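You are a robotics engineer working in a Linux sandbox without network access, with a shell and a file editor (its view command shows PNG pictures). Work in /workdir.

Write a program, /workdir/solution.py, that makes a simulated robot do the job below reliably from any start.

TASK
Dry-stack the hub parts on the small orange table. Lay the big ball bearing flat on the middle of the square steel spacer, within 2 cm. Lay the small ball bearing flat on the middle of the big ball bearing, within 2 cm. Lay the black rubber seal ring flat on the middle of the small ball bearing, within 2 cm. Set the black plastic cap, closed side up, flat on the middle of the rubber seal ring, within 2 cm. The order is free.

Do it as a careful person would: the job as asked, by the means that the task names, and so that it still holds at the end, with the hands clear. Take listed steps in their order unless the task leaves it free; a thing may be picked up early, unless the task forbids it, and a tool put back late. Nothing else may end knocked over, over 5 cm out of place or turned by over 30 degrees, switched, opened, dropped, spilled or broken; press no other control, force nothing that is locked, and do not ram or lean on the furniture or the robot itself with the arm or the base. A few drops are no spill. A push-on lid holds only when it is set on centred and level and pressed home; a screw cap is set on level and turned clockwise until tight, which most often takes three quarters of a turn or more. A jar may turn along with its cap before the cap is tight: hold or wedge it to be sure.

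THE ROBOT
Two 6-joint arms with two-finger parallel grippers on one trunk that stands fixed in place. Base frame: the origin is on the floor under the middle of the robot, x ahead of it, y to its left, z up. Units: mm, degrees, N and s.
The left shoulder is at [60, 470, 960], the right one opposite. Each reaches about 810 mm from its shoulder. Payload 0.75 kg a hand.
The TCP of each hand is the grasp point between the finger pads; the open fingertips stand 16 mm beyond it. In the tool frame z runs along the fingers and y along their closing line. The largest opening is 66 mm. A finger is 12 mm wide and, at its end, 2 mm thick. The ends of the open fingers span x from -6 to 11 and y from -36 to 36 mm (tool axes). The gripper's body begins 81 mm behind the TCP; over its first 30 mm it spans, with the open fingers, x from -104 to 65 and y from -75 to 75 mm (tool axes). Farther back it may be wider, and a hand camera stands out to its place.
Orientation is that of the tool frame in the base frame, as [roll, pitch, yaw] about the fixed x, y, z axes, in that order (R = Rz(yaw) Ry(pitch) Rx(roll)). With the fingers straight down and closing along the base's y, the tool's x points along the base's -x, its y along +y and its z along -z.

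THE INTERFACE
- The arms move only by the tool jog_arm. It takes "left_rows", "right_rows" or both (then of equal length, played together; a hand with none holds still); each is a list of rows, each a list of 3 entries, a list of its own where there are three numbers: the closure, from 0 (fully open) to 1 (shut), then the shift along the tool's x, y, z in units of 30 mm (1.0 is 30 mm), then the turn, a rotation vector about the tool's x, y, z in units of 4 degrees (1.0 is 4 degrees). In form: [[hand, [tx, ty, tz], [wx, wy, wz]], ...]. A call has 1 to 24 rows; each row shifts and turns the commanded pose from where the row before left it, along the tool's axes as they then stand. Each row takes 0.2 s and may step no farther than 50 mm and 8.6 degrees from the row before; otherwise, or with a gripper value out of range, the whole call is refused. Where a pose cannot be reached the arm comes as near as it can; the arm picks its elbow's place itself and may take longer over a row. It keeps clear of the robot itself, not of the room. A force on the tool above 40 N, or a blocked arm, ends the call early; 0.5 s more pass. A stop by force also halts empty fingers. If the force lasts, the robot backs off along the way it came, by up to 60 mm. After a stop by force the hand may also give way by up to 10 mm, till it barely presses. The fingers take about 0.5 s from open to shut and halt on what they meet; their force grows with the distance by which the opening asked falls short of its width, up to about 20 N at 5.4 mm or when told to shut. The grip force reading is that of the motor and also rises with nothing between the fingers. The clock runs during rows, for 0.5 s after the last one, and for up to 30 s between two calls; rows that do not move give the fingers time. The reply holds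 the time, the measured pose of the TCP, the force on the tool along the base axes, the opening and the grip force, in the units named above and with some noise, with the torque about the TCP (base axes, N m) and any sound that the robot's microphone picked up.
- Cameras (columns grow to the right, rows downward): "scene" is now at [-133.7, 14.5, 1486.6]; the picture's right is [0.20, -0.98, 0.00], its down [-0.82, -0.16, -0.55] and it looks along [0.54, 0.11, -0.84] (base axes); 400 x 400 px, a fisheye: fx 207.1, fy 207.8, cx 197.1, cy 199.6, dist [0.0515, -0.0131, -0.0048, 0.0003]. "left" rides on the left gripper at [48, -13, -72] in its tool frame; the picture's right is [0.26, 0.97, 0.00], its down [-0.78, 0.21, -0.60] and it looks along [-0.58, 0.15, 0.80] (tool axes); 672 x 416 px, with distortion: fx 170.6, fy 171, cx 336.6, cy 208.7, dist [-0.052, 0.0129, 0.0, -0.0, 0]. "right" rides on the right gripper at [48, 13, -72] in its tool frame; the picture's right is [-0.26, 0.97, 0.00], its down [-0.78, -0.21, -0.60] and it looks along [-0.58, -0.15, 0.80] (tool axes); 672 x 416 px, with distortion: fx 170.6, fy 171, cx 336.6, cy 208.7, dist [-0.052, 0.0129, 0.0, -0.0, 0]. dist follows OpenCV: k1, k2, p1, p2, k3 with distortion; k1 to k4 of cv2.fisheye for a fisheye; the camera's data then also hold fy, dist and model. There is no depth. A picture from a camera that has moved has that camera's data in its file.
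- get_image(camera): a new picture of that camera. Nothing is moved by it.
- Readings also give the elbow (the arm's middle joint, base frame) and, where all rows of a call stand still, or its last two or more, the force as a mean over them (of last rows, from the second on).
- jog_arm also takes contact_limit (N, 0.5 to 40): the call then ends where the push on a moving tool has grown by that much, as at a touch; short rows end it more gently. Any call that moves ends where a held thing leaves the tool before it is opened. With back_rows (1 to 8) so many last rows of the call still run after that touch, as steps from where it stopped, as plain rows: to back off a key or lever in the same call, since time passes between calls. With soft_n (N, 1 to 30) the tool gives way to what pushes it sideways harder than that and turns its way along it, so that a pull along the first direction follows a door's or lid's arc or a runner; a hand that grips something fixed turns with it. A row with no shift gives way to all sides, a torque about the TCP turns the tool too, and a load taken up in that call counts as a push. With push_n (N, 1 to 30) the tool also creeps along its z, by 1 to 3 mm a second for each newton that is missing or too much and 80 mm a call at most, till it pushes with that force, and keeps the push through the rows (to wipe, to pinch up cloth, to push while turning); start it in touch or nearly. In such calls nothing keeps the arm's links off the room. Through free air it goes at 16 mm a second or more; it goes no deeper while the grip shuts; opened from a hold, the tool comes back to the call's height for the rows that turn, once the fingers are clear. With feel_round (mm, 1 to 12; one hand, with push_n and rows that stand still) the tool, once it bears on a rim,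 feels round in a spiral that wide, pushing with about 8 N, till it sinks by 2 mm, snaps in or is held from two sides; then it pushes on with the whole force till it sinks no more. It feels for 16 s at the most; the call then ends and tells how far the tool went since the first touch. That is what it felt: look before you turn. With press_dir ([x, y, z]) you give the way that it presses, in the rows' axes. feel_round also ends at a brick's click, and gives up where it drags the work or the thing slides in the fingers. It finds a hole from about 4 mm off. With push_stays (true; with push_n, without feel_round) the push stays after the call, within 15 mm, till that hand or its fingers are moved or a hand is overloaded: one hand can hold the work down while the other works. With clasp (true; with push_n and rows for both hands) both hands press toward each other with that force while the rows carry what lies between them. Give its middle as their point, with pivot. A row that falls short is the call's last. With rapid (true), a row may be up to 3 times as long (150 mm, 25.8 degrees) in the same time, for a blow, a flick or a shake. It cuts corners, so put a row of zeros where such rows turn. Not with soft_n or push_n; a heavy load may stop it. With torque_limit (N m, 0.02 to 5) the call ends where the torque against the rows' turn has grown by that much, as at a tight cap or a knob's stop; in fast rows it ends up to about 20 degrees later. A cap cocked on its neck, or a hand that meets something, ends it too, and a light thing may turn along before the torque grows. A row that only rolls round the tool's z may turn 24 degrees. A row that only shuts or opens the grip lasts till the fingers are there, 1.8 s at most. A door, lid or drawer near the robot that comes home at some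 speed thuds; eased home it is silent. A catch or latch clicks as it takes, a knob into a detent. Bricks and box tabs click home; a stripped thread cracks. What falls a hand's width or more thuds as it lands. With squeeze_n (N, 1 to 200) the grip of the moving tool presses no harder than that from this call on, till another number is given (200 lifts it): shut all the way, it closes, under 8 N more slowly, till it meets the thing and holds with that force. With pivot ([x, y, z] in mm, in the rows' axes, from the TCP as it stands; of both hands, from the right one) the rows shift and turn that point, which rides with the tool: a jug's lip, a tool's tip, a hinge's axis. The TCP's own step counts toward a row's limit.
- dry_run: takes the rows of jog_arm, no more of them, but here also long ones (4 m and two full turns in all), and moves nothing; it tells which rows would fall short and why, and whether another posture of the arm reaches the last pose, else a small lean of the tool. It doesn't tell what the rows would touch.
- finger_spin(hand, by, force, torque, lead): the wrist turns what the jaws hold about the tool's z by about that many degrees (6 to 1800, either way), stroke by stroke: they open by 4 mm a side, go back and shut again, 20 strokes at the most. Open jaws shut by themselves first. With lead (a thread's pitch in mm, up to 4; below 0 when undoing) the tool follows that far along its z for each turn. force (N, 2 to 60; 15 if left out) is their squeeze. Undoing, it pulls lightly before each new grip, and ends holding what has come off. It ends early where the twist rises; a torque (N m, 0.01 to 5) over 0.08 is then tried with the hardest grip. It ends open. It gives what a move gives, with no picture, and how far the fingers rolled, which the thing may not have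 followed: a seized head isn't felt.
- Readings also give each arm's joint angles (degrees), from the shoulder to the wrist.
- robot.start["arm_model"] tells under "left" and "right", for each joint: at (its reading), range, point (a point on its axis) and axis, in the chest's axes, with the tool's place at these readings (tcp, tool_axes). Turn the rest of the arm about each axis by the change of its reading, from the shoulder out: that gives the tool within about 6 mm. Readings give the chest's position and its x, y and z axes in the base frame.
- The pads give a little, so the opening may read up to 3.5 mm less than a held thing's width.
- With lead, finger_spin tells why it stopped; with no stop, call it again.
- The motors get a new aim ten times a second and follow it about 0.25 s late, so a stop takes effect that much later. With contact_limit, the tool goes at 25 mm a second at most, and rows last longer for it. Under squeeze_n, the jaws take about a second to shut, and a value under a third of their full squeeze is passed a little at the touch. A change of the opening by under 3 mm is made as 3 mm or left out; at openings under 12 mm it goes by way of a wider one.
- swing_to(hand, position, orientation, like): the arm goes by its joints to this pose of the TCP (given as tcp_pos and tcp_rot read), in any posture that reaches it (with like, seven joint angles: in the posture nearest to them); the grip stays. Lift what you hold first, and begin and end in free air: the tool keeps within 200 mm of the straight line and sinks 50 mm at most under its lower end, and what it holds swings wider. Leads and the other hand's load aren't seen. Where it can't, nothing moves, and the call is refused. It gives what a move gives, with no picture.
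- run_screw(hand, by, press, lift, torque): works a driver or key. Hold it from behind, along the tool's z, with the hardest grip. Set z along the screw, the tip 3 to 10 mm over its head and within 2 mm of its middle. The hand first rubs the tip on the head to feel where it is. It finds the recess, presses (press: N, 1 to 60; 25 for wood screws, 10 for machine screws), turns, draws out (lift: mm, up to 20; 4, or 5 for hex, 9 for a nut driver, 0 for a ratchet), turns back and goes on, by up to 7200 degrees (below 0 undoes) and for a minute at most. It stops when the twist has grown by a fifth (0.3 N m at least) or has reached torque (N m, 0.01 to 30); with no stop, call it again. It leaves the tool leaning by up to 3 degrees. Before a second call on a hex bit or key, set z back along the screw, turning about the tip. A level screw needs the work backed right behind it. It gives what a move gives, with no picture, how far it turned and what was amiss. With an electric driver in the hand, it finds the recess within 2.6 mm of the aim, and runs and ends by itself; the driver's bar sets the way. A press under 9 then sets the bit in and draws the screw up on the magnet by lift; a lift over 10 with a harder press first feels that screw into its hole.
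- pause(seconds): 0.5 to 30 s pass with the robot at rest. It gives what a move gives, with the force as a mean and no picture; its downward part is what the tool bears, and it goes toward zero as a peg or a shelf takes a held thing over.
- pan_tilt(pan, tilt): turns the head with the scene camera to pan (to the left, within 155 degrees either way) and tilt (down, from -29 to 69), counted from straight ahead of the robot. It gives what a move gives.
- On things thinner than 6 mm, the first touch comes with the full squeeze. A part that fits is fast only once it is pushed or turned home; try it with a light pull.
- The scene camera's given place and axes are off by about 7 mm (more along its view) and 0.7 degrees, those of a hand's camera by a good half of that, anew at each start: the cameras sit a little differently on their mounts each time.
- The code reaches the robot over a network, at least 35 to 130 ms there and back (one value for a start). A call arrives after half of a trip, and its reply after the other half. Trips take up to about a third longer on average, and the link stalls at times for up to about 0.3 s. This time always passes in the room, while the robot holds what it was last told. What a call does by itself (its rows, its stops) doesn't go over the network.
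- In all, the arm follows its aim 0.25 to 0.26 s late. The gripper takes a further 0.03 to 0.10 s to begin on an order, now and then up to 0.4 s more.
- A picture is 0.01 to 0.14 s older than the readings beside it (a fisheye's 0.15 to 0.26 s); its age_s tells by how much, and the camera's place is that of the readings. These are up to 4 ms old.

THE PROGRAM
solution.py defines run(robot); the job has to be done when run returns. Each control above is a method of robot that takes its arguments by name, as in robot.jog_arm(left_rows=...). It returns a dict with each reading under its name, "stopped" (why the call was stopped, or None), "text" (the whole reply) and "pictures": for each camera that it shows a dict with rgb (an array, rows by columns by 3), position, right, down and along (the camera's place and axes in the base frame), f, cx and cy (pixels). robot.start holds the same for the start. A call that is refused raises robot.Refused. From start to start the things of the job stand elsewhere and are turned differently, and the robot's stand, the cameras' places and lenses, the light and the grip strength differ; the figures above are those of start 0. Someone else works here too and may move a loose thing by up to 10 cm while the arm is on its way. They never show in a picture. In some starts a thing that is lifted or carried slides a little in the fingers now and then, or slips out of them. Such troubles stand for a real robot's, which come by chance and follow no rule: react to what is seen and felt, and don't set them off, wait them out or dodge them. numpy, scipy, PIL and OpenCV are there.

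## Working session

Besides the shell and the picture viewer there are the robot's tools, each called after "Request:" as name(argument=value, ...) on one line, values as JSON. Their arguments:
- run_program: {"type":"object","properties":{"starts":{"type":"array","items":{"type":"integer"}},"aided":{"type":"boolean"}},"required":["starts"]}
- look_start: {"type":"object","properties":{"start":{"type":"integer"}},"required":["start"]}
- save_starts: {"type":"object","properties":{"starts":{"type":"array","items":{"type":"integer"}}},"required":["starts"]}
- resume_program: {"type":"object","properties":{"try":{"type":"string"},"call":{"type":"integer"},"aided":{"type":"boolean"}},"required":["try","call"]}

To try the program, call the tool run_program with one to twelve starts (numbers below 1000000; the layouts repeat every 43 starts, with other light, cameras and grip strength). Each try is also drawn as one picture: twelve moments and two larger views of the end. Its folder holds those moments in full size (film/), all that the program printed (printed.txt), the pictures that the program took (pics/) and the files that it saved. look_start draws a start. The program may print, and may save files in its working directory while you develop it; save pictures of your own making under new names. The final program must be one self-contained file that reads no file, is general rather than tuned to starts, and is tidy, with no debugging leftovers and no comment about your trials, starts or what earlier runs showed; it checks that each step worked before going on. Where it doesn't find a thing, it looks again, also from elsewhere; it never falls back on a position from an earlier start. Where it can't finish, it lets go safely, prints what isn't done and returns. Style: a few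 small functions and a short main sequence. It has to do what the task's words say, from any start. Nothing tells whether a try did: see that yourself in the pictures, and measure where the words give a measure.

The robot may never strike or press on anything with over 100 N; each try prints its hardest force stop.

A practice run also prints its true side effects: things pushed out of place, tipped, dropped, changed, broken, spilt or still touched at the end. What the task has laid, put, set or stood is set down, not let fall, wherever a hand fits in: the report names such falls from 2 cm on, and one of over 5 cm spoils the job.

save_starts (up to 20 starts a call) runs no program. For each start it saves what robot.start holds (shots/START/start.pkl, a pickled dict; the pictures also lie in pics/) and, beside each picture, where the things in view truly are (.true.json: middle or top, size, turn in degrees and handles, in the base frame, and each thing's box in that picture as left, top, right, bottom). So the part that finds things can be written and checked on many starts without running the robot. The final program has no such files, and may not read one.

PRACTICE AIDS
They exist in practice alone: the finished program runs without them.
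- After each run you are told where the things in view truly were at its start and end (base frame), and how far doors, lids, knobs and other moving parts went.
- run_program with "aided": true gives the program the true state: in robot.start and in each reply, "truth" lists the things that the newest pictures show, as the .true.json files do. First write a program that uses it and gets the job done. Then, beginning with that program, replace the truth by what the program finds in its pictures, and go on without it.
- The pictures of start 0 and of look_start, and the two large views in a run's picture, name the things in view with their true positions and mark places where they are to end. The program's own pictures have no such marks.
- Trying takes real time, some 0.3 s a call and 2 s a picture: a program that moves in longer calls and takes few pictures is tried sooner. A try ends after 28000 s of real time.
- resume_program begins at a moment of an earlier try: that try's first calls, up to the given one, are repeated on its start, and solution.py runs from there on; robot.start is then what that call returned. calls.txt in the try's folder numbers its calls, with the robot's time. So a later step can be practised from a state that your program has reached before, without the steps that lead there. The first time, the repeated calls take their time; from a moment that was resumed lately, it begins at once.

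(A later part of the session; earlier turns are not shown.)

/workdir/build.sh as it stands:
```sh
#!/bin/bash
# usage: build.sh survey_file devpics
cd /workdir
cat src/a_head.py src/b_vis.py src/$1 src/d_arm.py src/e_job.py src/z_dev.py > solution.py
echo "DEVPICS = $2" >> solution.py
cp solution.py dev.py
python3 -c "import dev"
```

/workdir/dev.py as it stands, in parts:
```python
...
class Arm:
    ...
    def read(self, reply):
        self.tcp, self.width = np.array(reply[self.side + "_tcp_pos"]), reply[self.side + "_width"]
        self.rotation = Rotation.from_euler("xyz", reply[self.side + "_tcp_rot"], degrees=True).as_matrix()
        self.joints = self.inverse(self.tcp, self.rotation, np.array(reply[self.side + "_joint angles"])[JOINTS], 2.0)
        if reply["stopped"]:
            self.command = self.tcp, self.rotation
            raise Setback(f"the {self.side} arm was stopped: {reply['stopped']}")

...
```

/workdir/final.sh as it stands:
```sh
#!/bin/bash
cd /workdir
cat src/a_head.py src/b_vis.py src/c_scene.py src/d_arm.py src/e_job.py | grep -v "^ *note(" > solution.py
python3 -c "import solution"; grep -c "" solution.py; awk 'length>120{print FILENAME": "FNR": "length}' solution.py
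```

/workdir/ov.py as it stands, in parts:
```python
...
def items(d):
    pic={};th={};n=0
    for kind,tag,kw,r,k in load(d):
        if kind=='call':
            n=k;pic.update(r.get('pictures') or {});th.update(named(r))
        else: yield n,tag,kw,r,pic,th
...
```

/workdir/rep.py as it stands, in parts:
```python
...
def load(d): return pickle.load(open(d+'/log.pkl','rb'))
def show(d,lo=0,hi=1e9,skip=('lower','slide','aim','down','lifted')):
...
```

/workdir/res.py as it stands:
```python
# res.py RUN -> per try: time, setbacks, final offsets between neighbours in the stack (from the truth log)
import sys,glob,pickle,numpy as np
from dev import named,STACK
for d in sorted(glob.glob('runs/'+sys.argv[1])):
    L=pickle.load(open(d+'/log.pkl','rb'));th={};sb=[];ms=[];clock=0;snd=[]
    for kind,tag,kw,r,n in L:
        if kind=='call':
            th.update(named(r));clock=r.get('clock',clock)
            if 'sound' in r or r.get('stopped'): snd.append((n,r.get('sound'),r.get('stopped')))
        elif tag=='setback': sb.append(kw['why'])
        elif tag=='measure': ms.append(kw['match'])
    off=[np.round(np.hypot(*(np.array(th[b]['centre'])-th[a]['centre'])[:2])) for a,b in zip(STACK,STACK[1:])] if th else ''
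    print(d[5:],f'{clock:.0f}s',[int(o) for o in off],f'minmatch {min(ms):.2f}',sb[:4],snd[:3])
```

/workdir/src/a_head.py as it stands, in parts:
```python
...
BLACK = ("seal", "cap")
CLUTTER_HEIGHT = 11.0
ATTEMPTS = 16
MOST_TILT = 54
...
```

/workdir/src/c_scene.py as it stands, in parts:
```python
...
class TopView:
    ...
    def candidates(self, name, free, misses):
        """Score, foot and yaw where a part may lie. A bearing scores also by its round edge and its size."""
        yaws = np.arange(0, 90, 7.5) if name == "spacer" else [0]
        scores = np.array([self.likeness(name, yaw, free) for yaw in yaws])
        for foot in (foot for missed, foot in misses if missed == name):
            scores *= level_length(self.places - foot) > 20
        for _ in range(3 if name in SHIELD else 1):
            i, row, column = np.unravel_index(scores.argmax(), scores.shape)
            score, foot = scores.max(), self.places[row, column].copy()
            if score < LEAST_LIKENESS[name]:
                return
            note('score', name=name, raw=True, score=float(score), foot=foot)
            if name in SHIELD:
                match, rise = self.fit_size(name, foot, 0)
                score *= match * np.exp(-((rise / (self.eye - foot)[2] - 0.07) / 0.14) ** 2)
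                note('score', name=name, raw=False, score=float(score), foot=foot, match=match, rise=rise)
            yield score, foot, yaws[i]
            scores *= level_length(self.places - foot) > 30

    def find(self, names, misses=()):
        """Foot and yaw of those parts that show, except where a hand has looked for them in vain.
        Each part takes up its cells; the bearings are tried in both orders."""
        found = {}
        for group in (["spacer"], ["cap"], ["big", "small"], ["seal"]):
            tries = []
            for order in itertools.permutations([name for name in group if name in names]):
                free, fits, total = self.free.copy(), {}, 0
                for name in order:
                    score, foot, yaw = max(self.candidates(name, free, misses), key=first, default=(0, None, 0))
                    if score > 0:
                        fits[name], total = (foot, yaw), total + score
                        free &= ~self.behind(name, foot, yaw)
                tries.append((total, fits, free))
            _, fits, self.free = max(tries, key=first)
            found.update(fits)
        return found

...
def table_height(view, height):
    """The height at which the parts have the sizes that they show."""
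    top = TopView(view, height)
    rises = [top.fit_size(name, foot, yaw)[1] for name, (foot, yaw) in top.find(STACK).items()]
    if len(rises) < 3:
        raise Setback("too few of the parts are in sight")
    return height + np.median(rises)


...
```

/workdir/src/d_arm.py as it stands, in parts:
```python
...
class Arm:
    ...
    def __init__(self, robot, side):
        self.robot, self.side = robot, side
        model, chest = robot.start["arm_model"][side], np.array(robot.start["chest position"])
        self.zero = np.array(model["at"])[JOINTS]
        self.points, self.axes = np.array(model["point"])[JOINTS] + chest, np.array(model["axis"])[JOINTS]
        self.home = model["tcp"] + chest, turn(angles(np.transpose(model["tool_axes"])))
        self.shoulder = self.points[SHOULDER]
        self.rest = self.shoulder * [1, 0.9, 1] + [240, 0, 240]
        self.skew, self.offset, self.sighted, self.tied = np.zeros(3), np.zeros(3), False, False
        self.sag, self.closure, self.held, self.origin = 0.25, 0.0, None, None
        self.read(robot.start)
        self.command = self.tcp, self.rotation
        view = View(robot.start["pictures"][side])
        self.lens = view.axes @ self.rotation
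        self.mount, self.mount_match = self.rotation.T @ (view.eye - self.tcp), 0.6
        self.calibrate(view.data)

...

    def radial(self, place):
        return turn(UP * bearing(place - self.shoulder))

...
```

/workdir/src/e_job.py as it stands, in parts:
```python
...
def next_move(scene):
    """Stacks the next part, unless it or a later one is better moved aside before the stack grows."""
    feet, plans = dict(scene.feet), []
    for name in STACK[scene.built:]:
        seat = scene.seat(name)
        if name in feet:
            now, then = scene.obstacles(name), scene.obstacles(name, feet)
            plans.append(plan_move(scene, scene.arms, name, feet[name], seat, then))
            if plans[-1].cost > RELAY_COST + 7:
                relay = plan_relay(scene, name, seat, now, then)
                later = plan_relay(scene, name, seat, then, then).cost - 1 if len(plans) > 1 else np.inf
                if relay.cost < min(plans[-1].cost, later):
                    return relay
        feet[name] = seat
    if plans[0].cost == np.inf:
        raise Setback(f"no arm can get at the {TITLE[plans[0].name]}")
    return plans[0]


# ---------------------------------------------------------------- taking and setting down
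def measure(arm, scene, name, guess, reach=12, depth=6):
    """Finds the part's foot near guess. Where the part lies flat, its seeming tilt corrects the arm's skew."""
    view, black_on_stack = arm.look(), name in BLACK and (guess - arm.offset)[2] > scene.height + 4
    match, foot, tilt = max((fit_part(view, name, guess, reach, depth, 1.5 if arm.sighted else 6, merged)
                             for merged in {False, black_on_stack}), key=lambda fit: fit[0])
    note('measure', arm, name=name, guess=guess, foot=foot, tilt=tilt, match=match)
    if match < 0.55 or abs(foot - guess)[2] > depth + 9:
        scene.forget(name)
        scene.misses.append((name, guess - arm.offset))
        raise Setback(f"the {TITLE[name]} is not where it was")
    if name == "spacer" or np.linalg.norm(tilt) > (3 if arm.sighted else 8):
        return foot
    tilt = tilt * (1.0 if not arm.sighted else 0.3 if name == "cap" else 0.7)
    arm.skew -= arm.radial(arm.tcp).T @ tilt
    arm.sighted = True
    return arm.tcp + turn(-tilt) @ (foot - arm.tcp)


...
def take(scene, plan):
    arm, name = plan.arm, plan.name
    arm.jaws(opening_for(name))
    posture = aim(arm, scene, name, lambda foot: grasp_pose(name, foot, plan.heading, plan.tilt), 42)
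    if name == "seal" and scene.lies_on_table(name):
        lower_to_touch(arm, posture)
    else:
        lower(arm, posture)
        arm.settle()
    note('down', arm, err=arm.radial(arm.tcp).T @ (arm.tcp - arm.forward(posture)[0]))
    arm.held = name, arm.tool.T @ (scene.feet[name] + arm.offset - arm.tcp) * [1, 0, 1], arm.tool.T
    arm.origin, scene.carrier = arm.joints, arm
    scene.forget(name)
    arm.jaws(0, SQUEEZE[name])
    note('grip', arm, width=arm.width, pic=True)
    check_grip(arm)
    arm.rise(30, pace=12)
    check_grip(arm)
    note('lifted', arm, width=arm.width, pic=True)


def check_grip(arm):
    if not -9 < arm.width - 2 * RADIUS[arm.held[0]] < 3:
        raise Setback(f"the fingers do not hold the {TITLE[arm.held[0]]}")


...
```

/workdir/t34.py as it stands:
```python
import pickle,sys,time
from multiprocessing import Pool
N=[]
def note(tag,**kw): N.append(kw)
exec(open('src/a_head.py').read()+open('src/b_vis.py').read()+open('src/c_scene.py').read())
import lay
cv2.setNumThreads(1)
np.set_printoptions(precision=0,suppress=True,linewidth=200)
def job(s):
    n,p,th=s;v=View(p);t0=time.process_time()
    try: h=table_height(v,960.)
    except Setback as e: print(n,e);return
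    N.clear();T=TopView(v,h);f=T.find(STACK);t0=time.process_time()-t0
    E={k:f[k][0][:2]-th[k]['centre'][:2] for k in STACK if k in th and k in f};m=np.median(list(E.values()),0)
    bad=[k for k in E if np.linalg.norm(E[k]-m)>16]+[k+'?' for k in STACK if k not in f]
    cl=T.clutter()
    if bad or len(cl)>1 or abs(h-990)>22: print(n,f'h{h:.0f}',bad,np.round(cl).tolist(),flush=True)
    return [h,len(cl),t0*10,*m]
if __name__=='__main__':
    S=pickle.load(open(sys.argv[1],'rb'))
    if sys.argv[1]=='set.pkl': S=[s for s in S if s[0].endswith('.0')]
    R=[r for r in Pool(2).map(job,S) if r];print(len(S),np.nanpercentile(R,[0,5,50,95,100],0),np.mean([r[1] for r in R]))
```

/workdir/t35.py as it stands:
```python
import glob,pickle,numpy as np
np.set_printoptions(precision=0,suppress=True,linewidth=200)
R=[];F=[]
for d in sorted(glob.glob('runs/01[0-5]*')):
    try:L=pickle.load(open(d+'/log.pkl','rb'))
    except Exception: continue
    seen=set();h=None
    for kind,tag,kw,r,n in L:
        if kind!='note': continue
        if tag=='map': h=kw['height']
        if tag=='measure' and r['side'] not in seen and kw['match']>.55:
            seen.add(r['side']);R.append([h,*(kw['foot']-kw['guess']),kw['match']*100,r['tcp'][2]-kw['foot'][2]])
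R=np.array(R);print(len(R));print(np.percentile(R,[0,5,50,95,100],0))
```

```bash
cd /workdir && python3 - <<'E'
p='src/c_scene.py';s=open(p).read()
s=s.replace('''    """The height at which the parts have the sizes that they show."""''','''    """The height at which the parts have the sizes that they show, less what the blur adds to them."""''')
s=s.replace("return height + np.median(rises)\n","return height + np.median(rises) - BLUR_GAIN * (view.eye[2] - height)\n")
s=s.replace("((rise / (self.eye - foot)[2] - 0.07) / 0.14)","((rise / (self.eye - foot)[2] - BEARING_GAIN) / 0.14)")
open(p,'w').write(s)
p='src/a_head.py';s=open(p).read()
s=s.replace('''CLUTTER_HEIGHT = 11.0
''','''BLUR_GAIN, BEARING_GAIN = 0.025, 0.07
CLUTTER_HEIGHT = 11.0
''')
open(p,'w').write(s)
p='src/e_job.py';s=open(p).read()
s=s.replace("key=lambda fit: fit[0])","key=first)")
open(p,'w').write(s)
E
grep -n "sighted\|tied\|\.offset =\|offset, " src/*.py | grep -v z_dev
```

```text
src/d_arm.py:27:        self.skew, self.offset, self.sighted, self.tied = np.zeros(3), np.zeros(3), False, False
src/e_job.py:29:    spare = ARM_SPAN - np.linalg.norm(arm.wrist(tcp + arm.offset, tool))
src/e_job.py:30:    if spare < (0 if arm.sighted else -25):
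src/e_job.py:94:    match, foot, tilt = max((fit_part(view, name, guess, reach, depth, 1.5 if arm.sighted else 6, merged)
src/e_job.py:101:    if name == "spacer" or np.linalg.norm(tilt) > (3 if arm.sighted else 8):
src/e_job.py:103:    tilt = tilt * (1.0 if not arm.sighted else 0.3 if name == "cap" else 0.7)
src/e_job.py:105:    arm.sighted = True
src/e_job.py:115:        arm.offset, goal = foot - scene.feet[name], arm.posture(*pose_at(foot))
src/e_job.py:149:    foot = measure(arm, scene, name, guess, 40 if arm.tied else 55, 12 if arm.sighted else 30)
src/e_job.py:150:    if arm.tied and level_length(foot - guess) > 25:
src/e_job.py:152:    arm.offset, arm.tied = foot - scene.feet[name], True
src/e_job.py:154:    note('plan', arm, cost=plan.cost, heading=plan.heading, tilt=plan.tilt, offset=arm.offset, skew=arm.skew)
src/e_job.py:213:    posture = arm.posture(*held_pose(arm, plan.goal + arm.offset, landing_tilt(scene, plan)))
src/e_job.py:218:    scene.feet[plan.name] = measure(arm, scene, plan.name, plan.goal + arm.offset, 20) - arm.offset
src/e_job.py:225:    carry(arm, scene, arm.posture(*held_pose(arm, plan.goal + arm.offset, landing_tilt(scene, plan))), height)
src/e_job.py:227:    arm.offset = measure(arm, scene, base, scene.feet[base] + arm.offset, 40, 12) - scene.feet[base]
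src/e_job.py:240:    off = measure(arm, scene, name, seat + arm.offset, 22, 0) - arm.offset - seat
src/e_job.py:288:        plan.arm.tied = False
```

```bash
cd /workdir && python3 - <<'E'
p='src/d_arm.py';s=open(p).read()
s=s.replace('''        self.sag, self.closure, self.held, self.origin = 0.25, 0.0, None, None
''','''        self.sag, self.closure, self.held, self.origin = 0.25, 0.0, None, None
        self.proven = self.skew, self.offset, self.sighted
''')
s=s.replace('''    def radial(self, place):''','''    def doubt(self):
        """Drops what was learnt of offset and skew since a grip last proved them."""
        self.skew, self.offset, self.sighted = self.proven
        self.tied = False

    def radial(self, place):''')
open(p,'w').write(s)
p='src/e_job.py';s=open(p).read()
s=s.replace('''        scene.misses.append((name, guess - arm.offset))
''','''        scene.misses.append((name, guess - arm.offset))
        arm.doubt()
''')
s=s.replace('''    arm.skew -= arm.radial(arm.tcp).T @ tilt
    arm.sighted = True
''','''    arm.skew, arm.sighted = arm.skew - arm.radial(arm.tcp).T @ tilt, True
''')
s=s.replace('''    if plans[0].cost == np.inf:
        raise''','''    if plans[0].cost == np.inf:
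        scene.misses.clear()
        for arm in scene.arms:
            arm.doubt()
        raise''')
s=s.replace('''    check_grip(arm)
    note('lifted',''','''    check_grip(arm)
    arm.proven = arm.skew, arm.offset, arm.sighted
    note('lifted',''')
open(p,'w').write(s)
E
grep -n "proven\|doubt" src/*.py; grep -n "offset *[-+]=\|offset\[.*\] *=\|skew *[-+]=" src/*.py; ./build.sh c_scene.py False; time python3 t34.py set.pkl
```

```text
src/d_arm.py:29:        self.proven = self.skew, self.offset, self.sighted
src/d_arm.py:67:    def doubt(self):
src/d_arm.py:69:        self.skew, self.offset, self.sighted = self.proven
src/e_job.py:87:            arm.doubt()
src/e_job.py:103:        arm.doubt()
src/e_job.py:182:    arm.proven = arm.skew, arm.offset, arm.sighted
008_31.0 h967 [] [[258.0, 155.0, 978.0, 13.0]]
010_56.0 h981 [] [[368.0, 139.0, 992.0, 14.0], [652.0, -33.0, 992.0, 6.0]]
010_68.0 h987 [] [[592.0, 186.0, 998.0, 6.0], [614.0, -184.0, 998.0, 11.0]]
012_87.0 h966 [] [[581.0, -86.0, 977.0, 15.0]]
45 [[ 966.    0.   25.  -14.  -14.]
 [ 970.    0.   25.  -12.   -7.]
 [ 985.    1.   26.    3.    6.]
 [1001.    1.   27.   19.   13.]
 [1007.    2.   28.   23.   17.]] 0.9555555555555556
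real	1m4.614s
user	1m54.194s
sys	0m4.679s
```

Request:
run_program(starts=[160,161,162,163,164,165,166,167,168,169,170,171])

```text
start 160: the program ran to its end; ended at 162 s after 123 calls; force stops 0; side effects: none; picture: runs/018_start160/film.png
truly, at the start (base frame, mm): ball bearing middle [406.0, -57.0, 993.0], turned 11.0 degrees; drilled spacer middle [582.0, 15.0, 993.0], turned 66.0 degrees; ball bearing middle [538.0, 144.0, 993.0], turned 80.0 degrees; oil seal middle [284.0, 27.0, 988.0], turned -120.0 degrees; gear oil can cap middle [307.0, 131.0, 993.0], turned 85.0 degrees; m-twelve nut middle [260.0, 140.0, 990.0], turned 90.0 degrees; gearbox table middle [450.0, 50.0, 848.0], slid to -0.0 (shut 0.0, open 90.0)
truly, at the end (base frame, mm): ball bearing middle [583.0, 14.0, 1009.0], turned 28.0 degrees; drilled spacer middle [582.0, 15.0, 993.0], turned 66.0 degrees; ball bearing middle [582.0, 14.0, 1025.0], turned 70.0 degrees; oil seal middle [581.0, 16.0, 1036.0], turned -98.0 degrees; gear oil can cap middle [582.0, 16.0, 1048.0], turned 72.0 degrees
truly, parts that move: gearbox table slides from 0 (shut) to 90 (open) mm: -0 at the start, -0 to -0 on the way, -0 at the end; gearbox jack lever turns from 0 (shut) to 34 (open) degrees: -0 at the start, -0 to -0 on the way, -0 at the end
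All parts are stacked.

start 161: the program ran to its end; ended at 173 s after 133 calls; force stops 0; side effects: none; picture: runs/018_start161/film.png
truly, at the start (base frame, mm): ball bearing middle [339.0, 110.0, 993.0], turned 151.0 degrees; drilled spacer middle [395.0, -38.0, 993.0], turned -87.0 degrees; ball bearing middle [392.0, -141.0, 993.0], turned 64.0 degrees; oil seal middle [460.0, 74.0, 988.0], turned -156.0 degrees; gear oil can cap middle [479.0, -137.0, 993.0], turned 39.0 degrees; gearbox jack lever middle [244.0, 138.0, 855.0], turned to -0.0 degrees (shut 0.0, open 34.0); m-twelve nut middle [561.0, -90.0, 990.0], turned -90.0 degrees; gearbox table middle [500.0, 0.0, 848.0], slid to -0.0 (shut 0.0, open 90.0)
truly, at the end (base frame, mm): ball bearing middle [395.0, -39.0, 1009.0], turned 143.0 degrees; drilled spacer middle [395.0, -38.0, 993.0], turned -87.0 degrees; ball bearing middle [395.0, -35.0, 1025.0], turned 72.0 degrees; oil seal middle [394.0, -33.0, 1036.0], turned -169.0 degrees; gear oil can cap middle [395.0, -33.0, 1048.0], turned 105.0 degrees
truly, parts that move: gearbox jack lever turns from 0 (shut) to 34 (open) degrees: -0 at the start, -0 to -0 on the way, -0 at the end; gearbox table slides from 0 (shut) to 90 (open) mm: -0 at the start, -0 to -0 on the way, -0 at the end; gearbox jack release valve turns from 0 (shut) to 90 (open) degrees: 0 at the start, 0 to 0 on the way, 0 at the end
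the cap is not where it was
All parts are stacked.

start 162: the program ran to its end; ended at 158 s after 117 calls; force stops 0; side effects: none; picture: runs/018_start162/film.png
truly, at the start (base frame, mm): ball bearing middle [347.0, 8.0, 993.0], turned -113.0 degrees; drilled spacer middle [461.0, 27.0, 993.0], turned -102.0 degrees; ball bearing middle [455.0, -97.0, 993.0], turned -165.0 degrees; oil seal middle [462.0, 202.0, 988.0], turned 139.0 degrees; gear oil can cap middle [627.0, -2.0, 993.0], turned -104.0 degrees; gearbox jack lever middle [217.0, -13.0, 855.0], turned to -0.0 degrees (shut 0.0, open 34.0); m-twelve nut middle [606.0, 55.0, 990.0], turned -45.0 degrees; gearbox table middle [495.0, 71.0, 848.0], slid to -0.0 (shut 0.0, open 90.0)
truly, at the end (base frame, mm): ball bearing middle [461.0, 26.0, 1009.0], turned -101.0 degrees; drilled spacer middle [461.0, 27.0, 993.0], turned -102.0 degrees; ball bearing middle [461.0, 27.0, 1025.0], turned -152.0 degrees; oil seal middle [461.0, 27.0, 1036.0], turned 125.0 degrees; gear oil can cap middle [462.0, 29.0, 1048.0], turned -96.0 degrees
truly, parts that move: gearbox jack lever turns from 0 (shut) to 34 (open) degrees: -0 at the start, -0 to -0 on the way, -0 at the end; gearbox table slides from 0 (shut) to 90 (open) mm: -0 at the start, -0 to -0 on the way, -0 at the end; gearbox jack release valve turns from 0 (shut) to 90 (open) degrees: 0 at the start, 0 to 0 on the way, 0 at the end
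All parts are stacked.

start 163: the program ran to its end; ended at 151 s after 115 calls; force stops 0; side effects: none; picture: runs/018_start163/film.png
truly, at the start (base frame, mm): ball bearing middle [402.0, 56.0, 993.0], turned 87.0 degrees; drilled spacer middle [412.0, -97.0, 993.0], turned 84.0 degrees; ball bearing middle [372.0, -198.0, 993.0], turned -51.0 degrees; oil seal middle [600.0, 89.0, 988.0], turned -56.0 degrees; gear oil can cap middle [496.0, -124.0, 993.0], turned 15.0 degrees; gearbox jack lever middle [294.0, 88.0, 855.0], turned to -0.0 degrees (shut 0.0, open 34.0); m-twelve nut middle [626.0, -140.0, 990.0], turned -90.0 degrees; gearbox table middle [550.0, -50.0, 848.0], slid to -0.0 (shut 0.0, open 90.0)
truly, at the end (base frame, mm): ball bearing middle [412.0, -96.0, 1009.0], turned 76.0 degrees; drilled spacer middle [412.0, -97.0, 993.0], turned 84.0 degrees; ball bearing middle [413.0, -95.0, 1025.0], turned -50.0 degrees; oil seal middle [413.0, -97.0, 1036.0], turned -79.0 degrees; gear oil can cap middle [412.0, -96.0, 1048.0], turned -31.0 degrees
truly, parts that move: gearbox jack lever turns from 0 (shut) to 34 (open) degrees: -0 at the start, -0 to -0 on the way, -0 at the end; gearbox table slides from 0 (shut) to 90 (open) mm: -0 at the start, -0 to -0 on the way, -0 at the end; gearbox jack release valve turns from 0 (shut) to 90 (open) degrees: 0 at the start, 0 to 0 on the way, 0 at the end
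All parts are stacked.

start 164: the program ran to its end; ended at 151 s after 119 calls; force stops 0; side effects: none; picture: runs/018_start164/film.png
truly, at the start (base frame, mm): ball bearing middle [371.0, 94.0, 993.0], turned -135.0 degrees; drilled spacer middle [440.0, -37.0, 993.0], turned -149.0 degrees; ball bearing middle [360.0, -129.0, 993.0], turned -93.0 degrees; oil seal middle [624.0, 78.0, 988.0], turned -58.0 degrees; gear oil can cap middle [625.0, -34.0, 993.0], turned 134.0 degrees; gearbox jack lever middle [244.0, 138.0, 855.0], turned to -0.0 degrees (shut 0.0, open 34.0); gearbox table middle [500.0, 0.0, 848.0], slid to -0.0 (shut 0.0, open 90.0)
truly, at the end (base frame, mm): ball bearing middle [440.0, -38.0, 1009.0], turned -139.0 degrees; drilled spacer middle [440.0, -37.0, 993.0], turned -149.0 degrees; ball bearing middle [440.0, -37.0, 1025.0], turned -94.0 degrees; oil seal middle [441.0, -36.0, 1036.0], turned -76.0 degrees; gear oil can cap middle [441.0, -37.0, 1048.0], turned 145.0 degrees
truly, parts that move: gearbox jack lever turns from 0 (shut) to 34 (open) degrees: -0 at the start, -0 to -0 on the way, -0 at the end; gearbox table slides from 0 (shut) to 90 (open) mm: -0 at the start, -0 to -0 on the way, -0 at the end; gearbox jack release valve turns from 0 (shut) to 90 (open) degrees: 0 at the start, 0 to 0 on the way, 0 at the end
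All parts are stacked.

start 165: the program ran to its end; ended at 166 s after 116 calls; force stops 0; side effects: none; picture: runs/018_start165/film.png
truly, at the start (base frame, mm): ball bearing middle [431.0, 49.0, 993.0], turned -131.0 degrees; drilled spacer middle [556.0, 48.0, 993.0], turned 79.0 degrees; ball bearing middle [479.0, -120.0, 993.0], turned -109.0 degrees; oil seal middle [632.0, 89.0, 988.0], turned -82.0 degrees; gear oil can cap middle [645.0, -74.0, 993.0], turned -36.0 degrees; gearbox jack lever middle [294.0, 88.0, 855.0], turned to -0.0 degrees (shut 0.0, open 34.0); gearbox table middle [550.0, -50.0, 848.0], slid to -0.0 (shut 0.0, open 90.0)
truly, at the end (base frame, mm): ball bearing middle [557.0, 48.0, 1009.0], turned -121.0 degrees; drilled spacer middle [556.0, 48.0, 993.0], turned 79.0 degrees; ball bearing middle [557.0, 48.0, 1025.0], turned -96.0 degrees; oil seal middle [554.0, 50.0, 1036.0], turned -54.0 degrees; gear oil can cap middle [554.0, 52.0, 1048.0], turned -23.0 degrees
truly, parts that move: gearbox jack lever turns from 0 (shut) to 34 (open) degrees: -0 at the start, -0 to -0 on the way, -0 at the end; gearbox table slides from 0 (shut) to 90 (open) mm: -0 at the start, -0 to -0 on the way, -0 at the end; gearbox jack release valve turns from 0 (shut) to 90 (open) degrees: 0 at the start, 0 to 0 on the way, 0 at the end
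All parts are stacked.

start 166: the program ran to its end; ended at 147 s after 115 calls; force stops 0; side effects: none; picture: runs/018_start166/film.png
truly, at the start (base frame, mm): ball bearing middle [563.0, -58.0, 993.0], turned 63.0 degrees; drilled spacer middle [463.0, 7.0, 993.0], turned 161.0 degrees; ball bearing middle [425.0, 119.0, 993.0], turned 22.0 degrees; oil seal middle [401.0, -101.0, 988.0], turned -165.0 degrees; gear oil can cap middle [473.0, 183.0, 993.0], turned -103.0 degrees; m-twelve nut middle [294.0, 140.0, 990.0], turned 90.0 degrees; gearbox table middle [450.0, 50.0, 848.0], slid to -0.0 (shut 0.0, open 90.0)
truly, at the end (base frame, mm): ball bearing middle [463.0, 8.0, 1009.0], turned 77.0 degrees; drilled spacer middle [463.0, 7.0, 993.0], turned 161.0 degrees; ball bearing middle [463.0, 8.0, 1025.0], turned 14.0 degrees; oil seal middle [464.0, 10.0, 1036.0], turned -157.0 degrees; gear oil can cap middle [464.0, 9.0, 1048.0], turned -120.0 degrees
truly, parts that move: gearbox table slides from 0 (shut) to 90 (open) mm: -0 at the start, -0 to -0 on the way, -0 at the end; gearbox jack lever turns from 0 (shut) to 34 (open) degrees: -0 at the start, -0 to -0 on the way, -0 at the end
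All parts are stacked.

start 167: the program ran to its end; ended at 158 s after 115 calls; force stops 0; side effects: none; picture: runs/018_start167/film.png
truly, at the start (base frame, mm): ball bearing middle [356.0, 132.0, 993.0], turned -176.0 degrees; drilled spacer middle [332.0, -36.0, 993.0], turned -72.0 degrees; ball bearing middle [337.0, -129.0, 993.0], turned 16.0 degrees; oil seal middle [632.0, 40.0, 988.0], turned -27.0 degrees; gear oil can cap middle [545.0, -6.0, 993.0], turned -103.0 degrees; gearbox jack lever middle [244.0, 138.0, 855.0], turned to -0.0 degrees (shut 0.0, open 34.0); gearbox table middle [500.0, 0.0, 848.0], slid to -0.0 (shut 0.0, open 90.0); m-twelve nut middle [668.0, -90.0, 990.0], turned -90.0 degrees
truly, at the end (base frame, mm): ball bearing middle [332.0, -37.0, 1009.0], turned 167.0 degrees; drilled spacer middle [332.0, -36.0, 993.0], turned -72.0 degrees; ball bearing middle [331.0, -36.0, 1025.0], turned 21.0 degrees; oil seal middle [331.0, -36.0, 1036.0], turned -53.0 degrees; gear oil can cap middle [331.0, -35.0, 1048.0], turned -89.0 degrees
truly, parts that move: gearbox jack lever turns from 0 (shut) to 34 (open) degrees: -0 at the start, -0 to -0 on the way, -0 at the end; gearbox table slides from 0 (shut) to 90 (open) mm: -0 at the start, -0 to -0 on the way, -0 at the end; gearbox jack release valve turns from 0 (shut) to 90 (open) degrees: 0 at the start, 0 to 0 on the way, 0 at the end
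All parts are stacked.

start 168: the program ran to its end; ended at 157 s after 122 calls; force stops 0; side effects: none; picture: runs/018_start168/film.png
truly, at the start (base frame, mm): ball bearing middle [456.0, 155.0, 993.0], turned 2.0 degrees; drilled spacer middle [523.0, 40.0, 993.0], turned -48.0 degrees; ball bearing middle [407.0, -22.0, 993.0], turned -158.0 degrees; oil seal middle [604.0, 187.0, 988.0], turned -170.0 degrees; gear oil can cap middle [544.0, -66.0, 993.0], turned 55.0 degrees; gearbox jack lever middle [294.0, 188.0, 855.0], turned to -0.0 degrees (shut 0.0, open 34.0); m-twelve nut middle [626.0, -40.0, 990.0], turned -90.0 degrees; gearbox table middle [550.0, 50.0, 848.0], slid to -0.0 (shut 0.0, open 90.0)
truly, at the end (base frame, mm): ball bearing middle [523.0, 40.0, 1009.0], turned -5.0 degrees; drilled spacer middle [523.0, 40.0, 993.0], turned -48.0 degrees; ball bearing middle [522.0, 40.0, 1025.0], turned -148.0 degrees; oil seal middle [521.0, 41.0, 1036.0], turned 174.0 degrees; gear oil can cap middle [521.0, 43.0, 1048.0], turned 61.0 degrees; gearbox jack lever middle [294.0, 188.0, 855.0], turned to -0.0 degrees (shut 0.0, open 34.0)
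truly, parts that move: gearbox jack lever turns from 0 (shut) to 34 (open) degrees: -0 at the start, -0 to -0 on the way, -0 at the end; gearbox table slides from 0 (shut) to 90 (open) mm: -0 at the start, -0 to -0 on the way, -0 at the end
All parts are stacked.

start 169: the program ran to its end; ended at 145 s after 112 calls; force stops 0; side effects: none; picture: runs/018_start169/film.png
truly, at the start (base frame, mm): ball bearing middle [423.0, 173.0, 993.0], turned -79.0 degrees; drilled spacer middle [474.0, 37.0, 993.0], turned 157.0 degrees; ball bearing middle [480.0, -100.0, 993.0], turned -19.0 degrees; oil seal middle [569.0, 150.0, 988.0], turned -154.0 degrees; gear oil can cap middle [614.0, 49.0, 993.0], turned -9.0 degrees; gearbox jack lever middle [294.0, 188.0, 855.0], turned to -0.0 degrees (shut 0.0, open 34.0); gearbox table middle [550.0, 50.0, 848.0], slid to -0.0 (shut 0.0, open 90.0)
truly, at the end (base frame, mm): ball bearing middle [474.0, 36.0, 1009.0], turned -85.0 degrees; drilled spacer middle [474.0, 37.0, 993.0], turned 157.0 degrees; ball bearing middle [474.0, 37.0, 1025.0], turned -8.0 degrees; oil seal middle [473.0, 37.0, 1036.0], turned -167.0 degrees; gear oil can cap middle [474.0, 36.0, 1048.0], turned -3.0 degrees; gearbox jack lever middle [294.0, 188.0, 855.0], turned to -0.0 degrees (shut 0.0, open 34.0)
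truly, parts that move: gearbox jack lever turns from 0 (shut) to 34 (open) degrees: -0 at the start, -0 to -0 on the way, -0 at the end; gearbox table slides from 0 (shut) to 90 (open) mm: -0 at the start, -0 to -0 on the way, -0 at the end
All parts are stacked.

start 170: the program ran to its end; ended at 141 s after 113 calls; force stops 0; side effects: none; picture: runs/018_start170/film.png
truly, at the start (base frame, mm): ball bearing middle [407.0, 120.0, 993.0], turned -164.0 degrees; drilled spacer middle [494.0, 43.0, 993.0], turned -161.0 degrees; ball bearing middle [391.0, -94.0, 993.0], turned 79.0 degrees; oil seal middle [477.0, 122.0, 988.0], turned -7.0 degrees; gear oil can cap middle [533.0, -130.0, 993.0], turned -77.0 degrees; gearbox jack lever middle [244.0, 138.0, 855.0], turned to -0.0 degrees (shut 0.0, open 34.0); m-twelve nut middle [587.0, -90.0, 990.0], turned -90.0 degrees; gearbox table middle [500.0, 0.0, 848.0], slid to -0.0 (shut 0.0, open 90.0)
truly, at the end (base frame, mm): ball bearing middle [493.0, 43.0, 1009.0], turned -167.0 degrees; drilled spacer middle [494.0, 43.0, 993.0], turned -161.0 degrees; ball bearing middle [495.0, 41.0, 1025.0], turned 93.0 degrees; oil seal middle [494.0, 42.0, 1036.0], turned -12.0 degrees; gear oil can cap middle [493.0, 42.0, 1048.0], turned -63.0 degrees
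truly, parts that move: gearbox jack lever turns from 0 (shut) to 34 (open) degrees: -0 at the start, -0 to -0 on the way, -0 at the end; gearbox table slides from 0 (shut) to 90 (open) mm: -0 at the start, -0 to -0 on the way, -0 at the end; gearbox jack release valve turns from 0 (shut) to 90 (open) degrees: 0 at the start, 0 to 0 on the way, 0 at the end
All parts are stacked.

start 171: the program ran to its end; ended at 167 s after 126 calls; force stops 0; side effects: none; picture: runs/018_start171/film.png
truly, at the start (base frame, mm): ball bearing middle [447.0, 58.0, 993.0], turned 14.0 degrees; drilled spacer middle [617.0, -8.0, 993.0], turned 91.0 degrees; ball bearing middle [436.0, -88.0, 993.0], turned 84.0 degrees; oil seal middle [521.0, 9.0, 988.0], turned 76.0 degrees; gear oil can cap middle [505.0, -59.0, 993.0], turned -30.0 degrees; gearbox jack lever middle [294.0, 88.0, 855.0], turned to -0.0 degrees (shut 0.0, open 34.0); gearbox table middle [550.0, -50.0, 848.0], slid to -0.0 (shut 0.0, open 90.0)
truly, at the end (base frame, mm): ball bearing middle [617.0, -7.0, 1009.0], turned 21.0 degrees; drilled spacer middle [617.0, -8.0, 993.0], turned 91.0 degrees; ball bearing middle [617.0, -7.0, 1025.0], turned 79.0 degrees; oil seal middle [617.0, -7.0, 1036.0], turned 81.0 degrees; gear oil can cap middle [616.0, -8.0, 1048.0], turned -38.0 degrees
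truly, parts that move: gearbox jack lever turns from 0 (shut) to 34 (open) degrees: -0 at the start, -0 to -0 on the way, -0 at the end; gearbox table slides from 0 (shut) to 90 (open) mm: -0 at the start, -0 to -0 on the way, -0 at the end; gearbox jack release valve turns from 0 (shut) to 90 (open) degrees: 0 at the start, 0 to 0 on the way, 0 at the end
All parts are stacked.
```

```bash
cd /workdir && python3 res.py '018*' && sed -i "s/runs\/01\[0-5\]\*/runs\/018*/" t35.py && python3 t35.py
```

```text
018_start160 162s [] minmatch 0.74 [] []
018_start161 173s [] minmatch 0.09 ['the cap is not where it was'] []
018_start162 158s [] minmatch 0.83 [] []
018_start163 151s [] minmatch 0.72 [] []
018_start164 151s [] minmatch 0.74 [] []
018_start165 166s [] minmatch 0.76 [] []
018_start166 146s [] minmatch 0.64 [] []
018_start167 158s [] minmatch 0.73 [] []
018_start168 157s [] minmatch 0.70 [] []
018_start169 145s [] minmatch 0.81 [] []
018_start170 141s [] minmatch 0.83 [] []
018_start171 166s [] minmatch 0.79 [] []
23
[[ 972.  -38.  -24.  -11.   91.   96.]
 [ 972.  -17.  -19.  -10.   94.  102.]
 [ 987.   -4.   -3.    0.   98.  122.]
 [1002.   15.   20.   12.   99.  138.]
 [1003.   18.   22.   16.  100.  139.]]
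```

View /workdir/runs/018_start161/film.png

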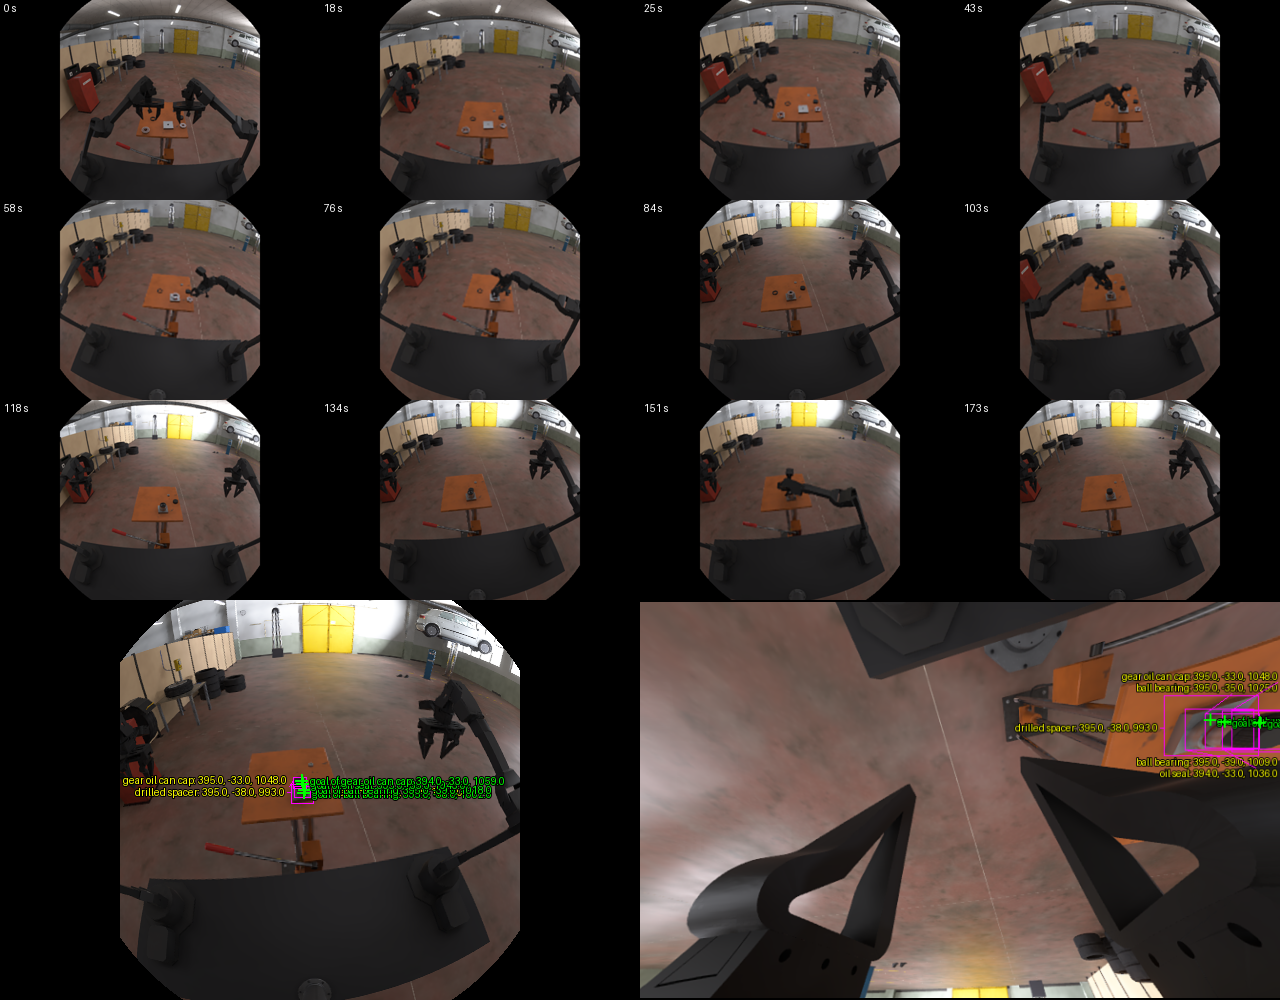

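```bash
cd /workdir && python3 -c "
import json
d=json.load(open('shots/0/pics/000_scene.true.json'))
for k,v in d.items():
    if k=='things':
        for t in v: print(t)
    else: print(k,v)
"; ls runs/018_start161 runs/018_start161/film; python3 -c "
import pickle,glob
L=pickle.load(open(sorted(glob.glob('runs/013*'))[0]+'/log.pkl','rb'))
r=[x for x in L if x[0]=='call' and x[3].get('truth')][-1][3]
for t in r['truth']: print(t)
"
```

```text
time_s 0.0
{'name': 'ball bearing', 'centre': [303.0, 36.0, 993.0], 'size': [52.0, 52.0, 16.0], 'yaw': -175.0, 'tilt': 0, 'foot_top_z': [985.0, 1001.0], 'box': [210, 164, 227, 180]}
{'name': 'drilled spacer', 'centre': [418.0, 18.0, 993.0], 'size': [66.0, 66.0, 16.0], 'yaw': -35.0, 'tilt': 0, 'foot_top_z': [985.0, 1001.0], 'box': [214, 138, 243, 160]}
{'name': 'ball bearing', 'centre': [496.0, -121.0, 993.0], 'size': [42.0, 42.0, 16.0], 'yaw': 168.0, 'tilt': 0, 'foot_top_z': [985.0, 1001.0], 'box': [260, 136, 273, 147]}
{'name': 'oil seal', 'centre': [467.0, 195.0, 988.0], 'size': [42.0, 40.0, 7.0], 'yaw': -7.0, 'tilt': 0, 'foot_top_z': [985.0, 992.0], 'box': [177, 130, 189, 139]}
{'name': 'gear oil can cap', 'centre': [531.0, 67.0, 993.0], 'size': [39.0, 39.0, 16.0], 'yaw': 18.0, 'tilt': 0, 'foot_top_z': [985.0, 1001.0], 'box': [214, 123, 224, 132]}
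{'name': 'gearbox jack lever', 'centre': [217.0, -13.0, 855.0], 'handles': [[132.0, 71.0, 925.0]], 'moves': 'turns', 'axis': [-0.71, -0.71, 0.0], 'pivot': [356.0, -153.0, 740.0], 'now': -0.0, 'shut_open': [0.0, 34.0], 'box': [181, 206, 263, 236]}
{'name': 'm-twelve nut', 'centre': [602.0, 50.0, 990.0], 'size': [22.0, 19.0, 10.0], 'yaw': -45.0, 'tilt': 0, 'foot_top_z': [985.0, 995.0]}
{'name': 'gearbox table', 'centre': [495.0, 71.0, 848.0], 'moves': 'slides', 'axis': [0.0, 0.0, 1.0], 'now': -0.0, 'shut_open': [0.0, 90.0], 'box': [156, 102, 285, 229]}
runs/018_start161:
calls.txt
film
film.png
log.pkl
pics
printed.txt
solution.py

runs/018_start161/film:
00_0s.png
01_18s.png
02_25s.png
03_43s.png
04_58s.png
05_76s.png
06_84s.png
07_103s.png
08_118s.png
09_134s.png
10_151s.png
11_173s.png
{'name': 'ball bearing', 'centre': [570.0, 60.0, 1009.0], 'size': [52.0, 52.0, 16.0], 'yaw': -23.0, 'tilt': 0, 'foot_top_z': [1001.0, 1017.0]}
{'name': 'drilled spacer', 'centre': [569.0, 61.0, 993.0], 'size': [66.0, 66.0, 16.0], 'yaw': 23.0, 'tilt': 0, 'foot_top_z': [985.0, 1001.0]}
{'name': 'ball bearing', 'centre': [570.0, 60.0, 1025.0], 'size': [42.0, 42.0, 16.0], 'yaw': -127.0, 'tilt': 0, 'foot_top_z': [1017.0, 1033.0]}
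{'name': 'oil seal', 'centre': [570.0, 59.0, 1036.0], 'size': [42.0, 40.0, 7.0], 'yaw': 130.0, 'tilt': 0, 'foot_top_z': [1033.0, 1040.0]}
{'name': 'gear oil can cap', 'centre': [569.0, 59.0, 1048.0], 'size': [39.0, 39.0, 16.0], 'yaw': 11.0, 'tilt': 0, 'foot_top_z': [1040.0, 1056.0]}
{'name': 'gearbox jack lever', 'centre': [294.0, 188.0, 855.0], 'handles': [[294.0, 307.0, 925.0]], 'moves': 'turns', 'axis': [-1.0, 0.0, 0.0], 'pivot': [294.0, -10.0, 740.0], 'now': -0.0, 'shut_open': [0.0, 34.0]}
```

View /workdir/start0/pics/000_scene.png

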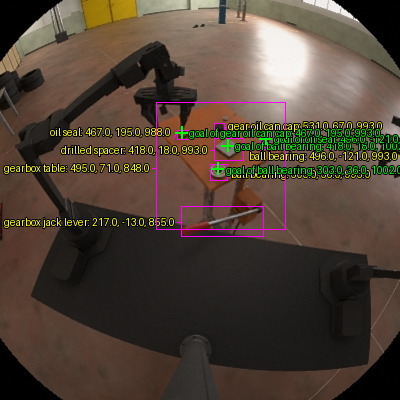

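```bash
cd /workdir && python3 -c "
import cv2,numpy as np
R=[]
for s in (161,160,165,170):
    a=cv2.imread(f'runs/018_start{s}/film.png')
    R.append(cv2.resize(a[730:820,250:570],None,fx=3,fy=3,interpolation=cv2.INTER_CUBIC))
cv2.imwrite('v.png',np.vstack(R))"
```

```text
(no output)
```

View /workdir/v.png

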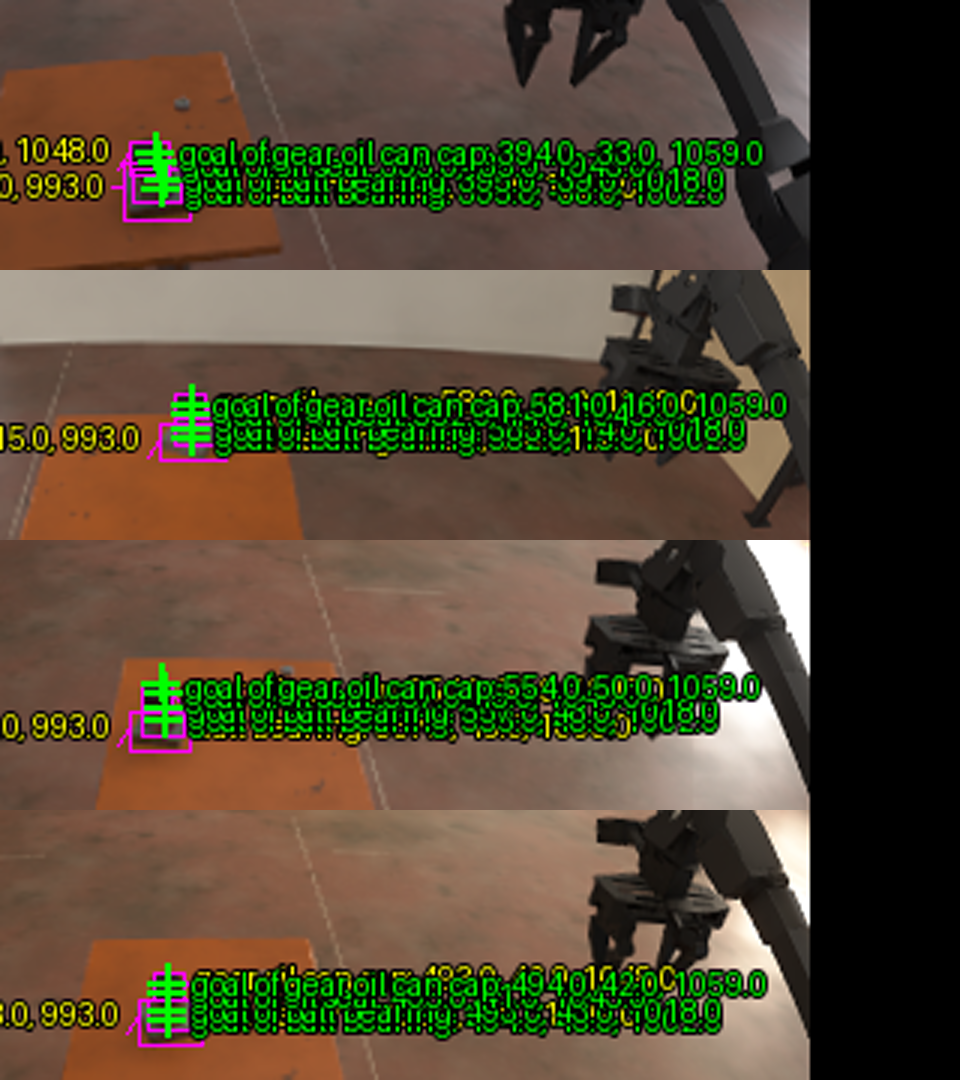

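```bash
cd /workdir && tail -qn1 runs/014*/printed.txt runs/015*/printed.txt | cat -n; python3 -c "
import cv2,numpy as np,glob
R=[]
for d in sorted(glob.glob('runs/01[456]*')):
    t=open(d+'/printed.txt').read()
    if 'Not stacked' in t:
        print(d,t.strip().splitlines()[-1])
        a=cv2.imread(d+'/film.png');R.append(cv2.resize(a[720:830,120:640],None,fx=2,fy=2,interpolation=cv2.INTER_CUBIC))
cv2.imwrite('v.png',np.vstack(R))"; ./final.sh; cp solution.py old/final_019.py; grep -n "note\|#" solution.py
```

```text
     1	All parts are stacked.
     2	All parts are stacked.
     3	All parts are stacked.
     4	All parts are stacked.
     5	All parts are stacked.
     6	All parts are stacked.
     7	Not stacked: big bearing, small bearing, seal ring, cap
     8	All parts are stacked.
     9	All parts are stacked.
    10	Not stacked: big bearing, small bearing, seal ring, cap
    11	Not stacked: cap
    12	Not stacked: seal ring, cap
    13	All parts are stacked.
    14	All parts are stacked.
    15	All parts are stacked.
    16	Not stacked: big bearing, small bearing, seal ring, cap
runs/014_start137 Not stacked: big bearing, small bearing, seal ring, cap
runs/015_start137 Not stacked: big bearing, small bearing, seal ring, cap
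runs/015_start139 Not stacked: cap
runs/015_start140 Not stacked: seal ring, cap
runs/015_start147 Not stacked: big bearing, small bearing, seal ring, cap
runs/016_start158 Not stacked: small bearing, seal ring, cap
943
81:# ---------------------------------------------------------------- pictures
230:# ---------------------------------------------------------------- the map of the table
445:# ---------------------------------------------------------------- the arms
637:# ---------------------------------------------------------------- planning
728:# ---------------------------------------------------------------- taking and setting down
908:# ---------------------------------------------------------------- the job
```

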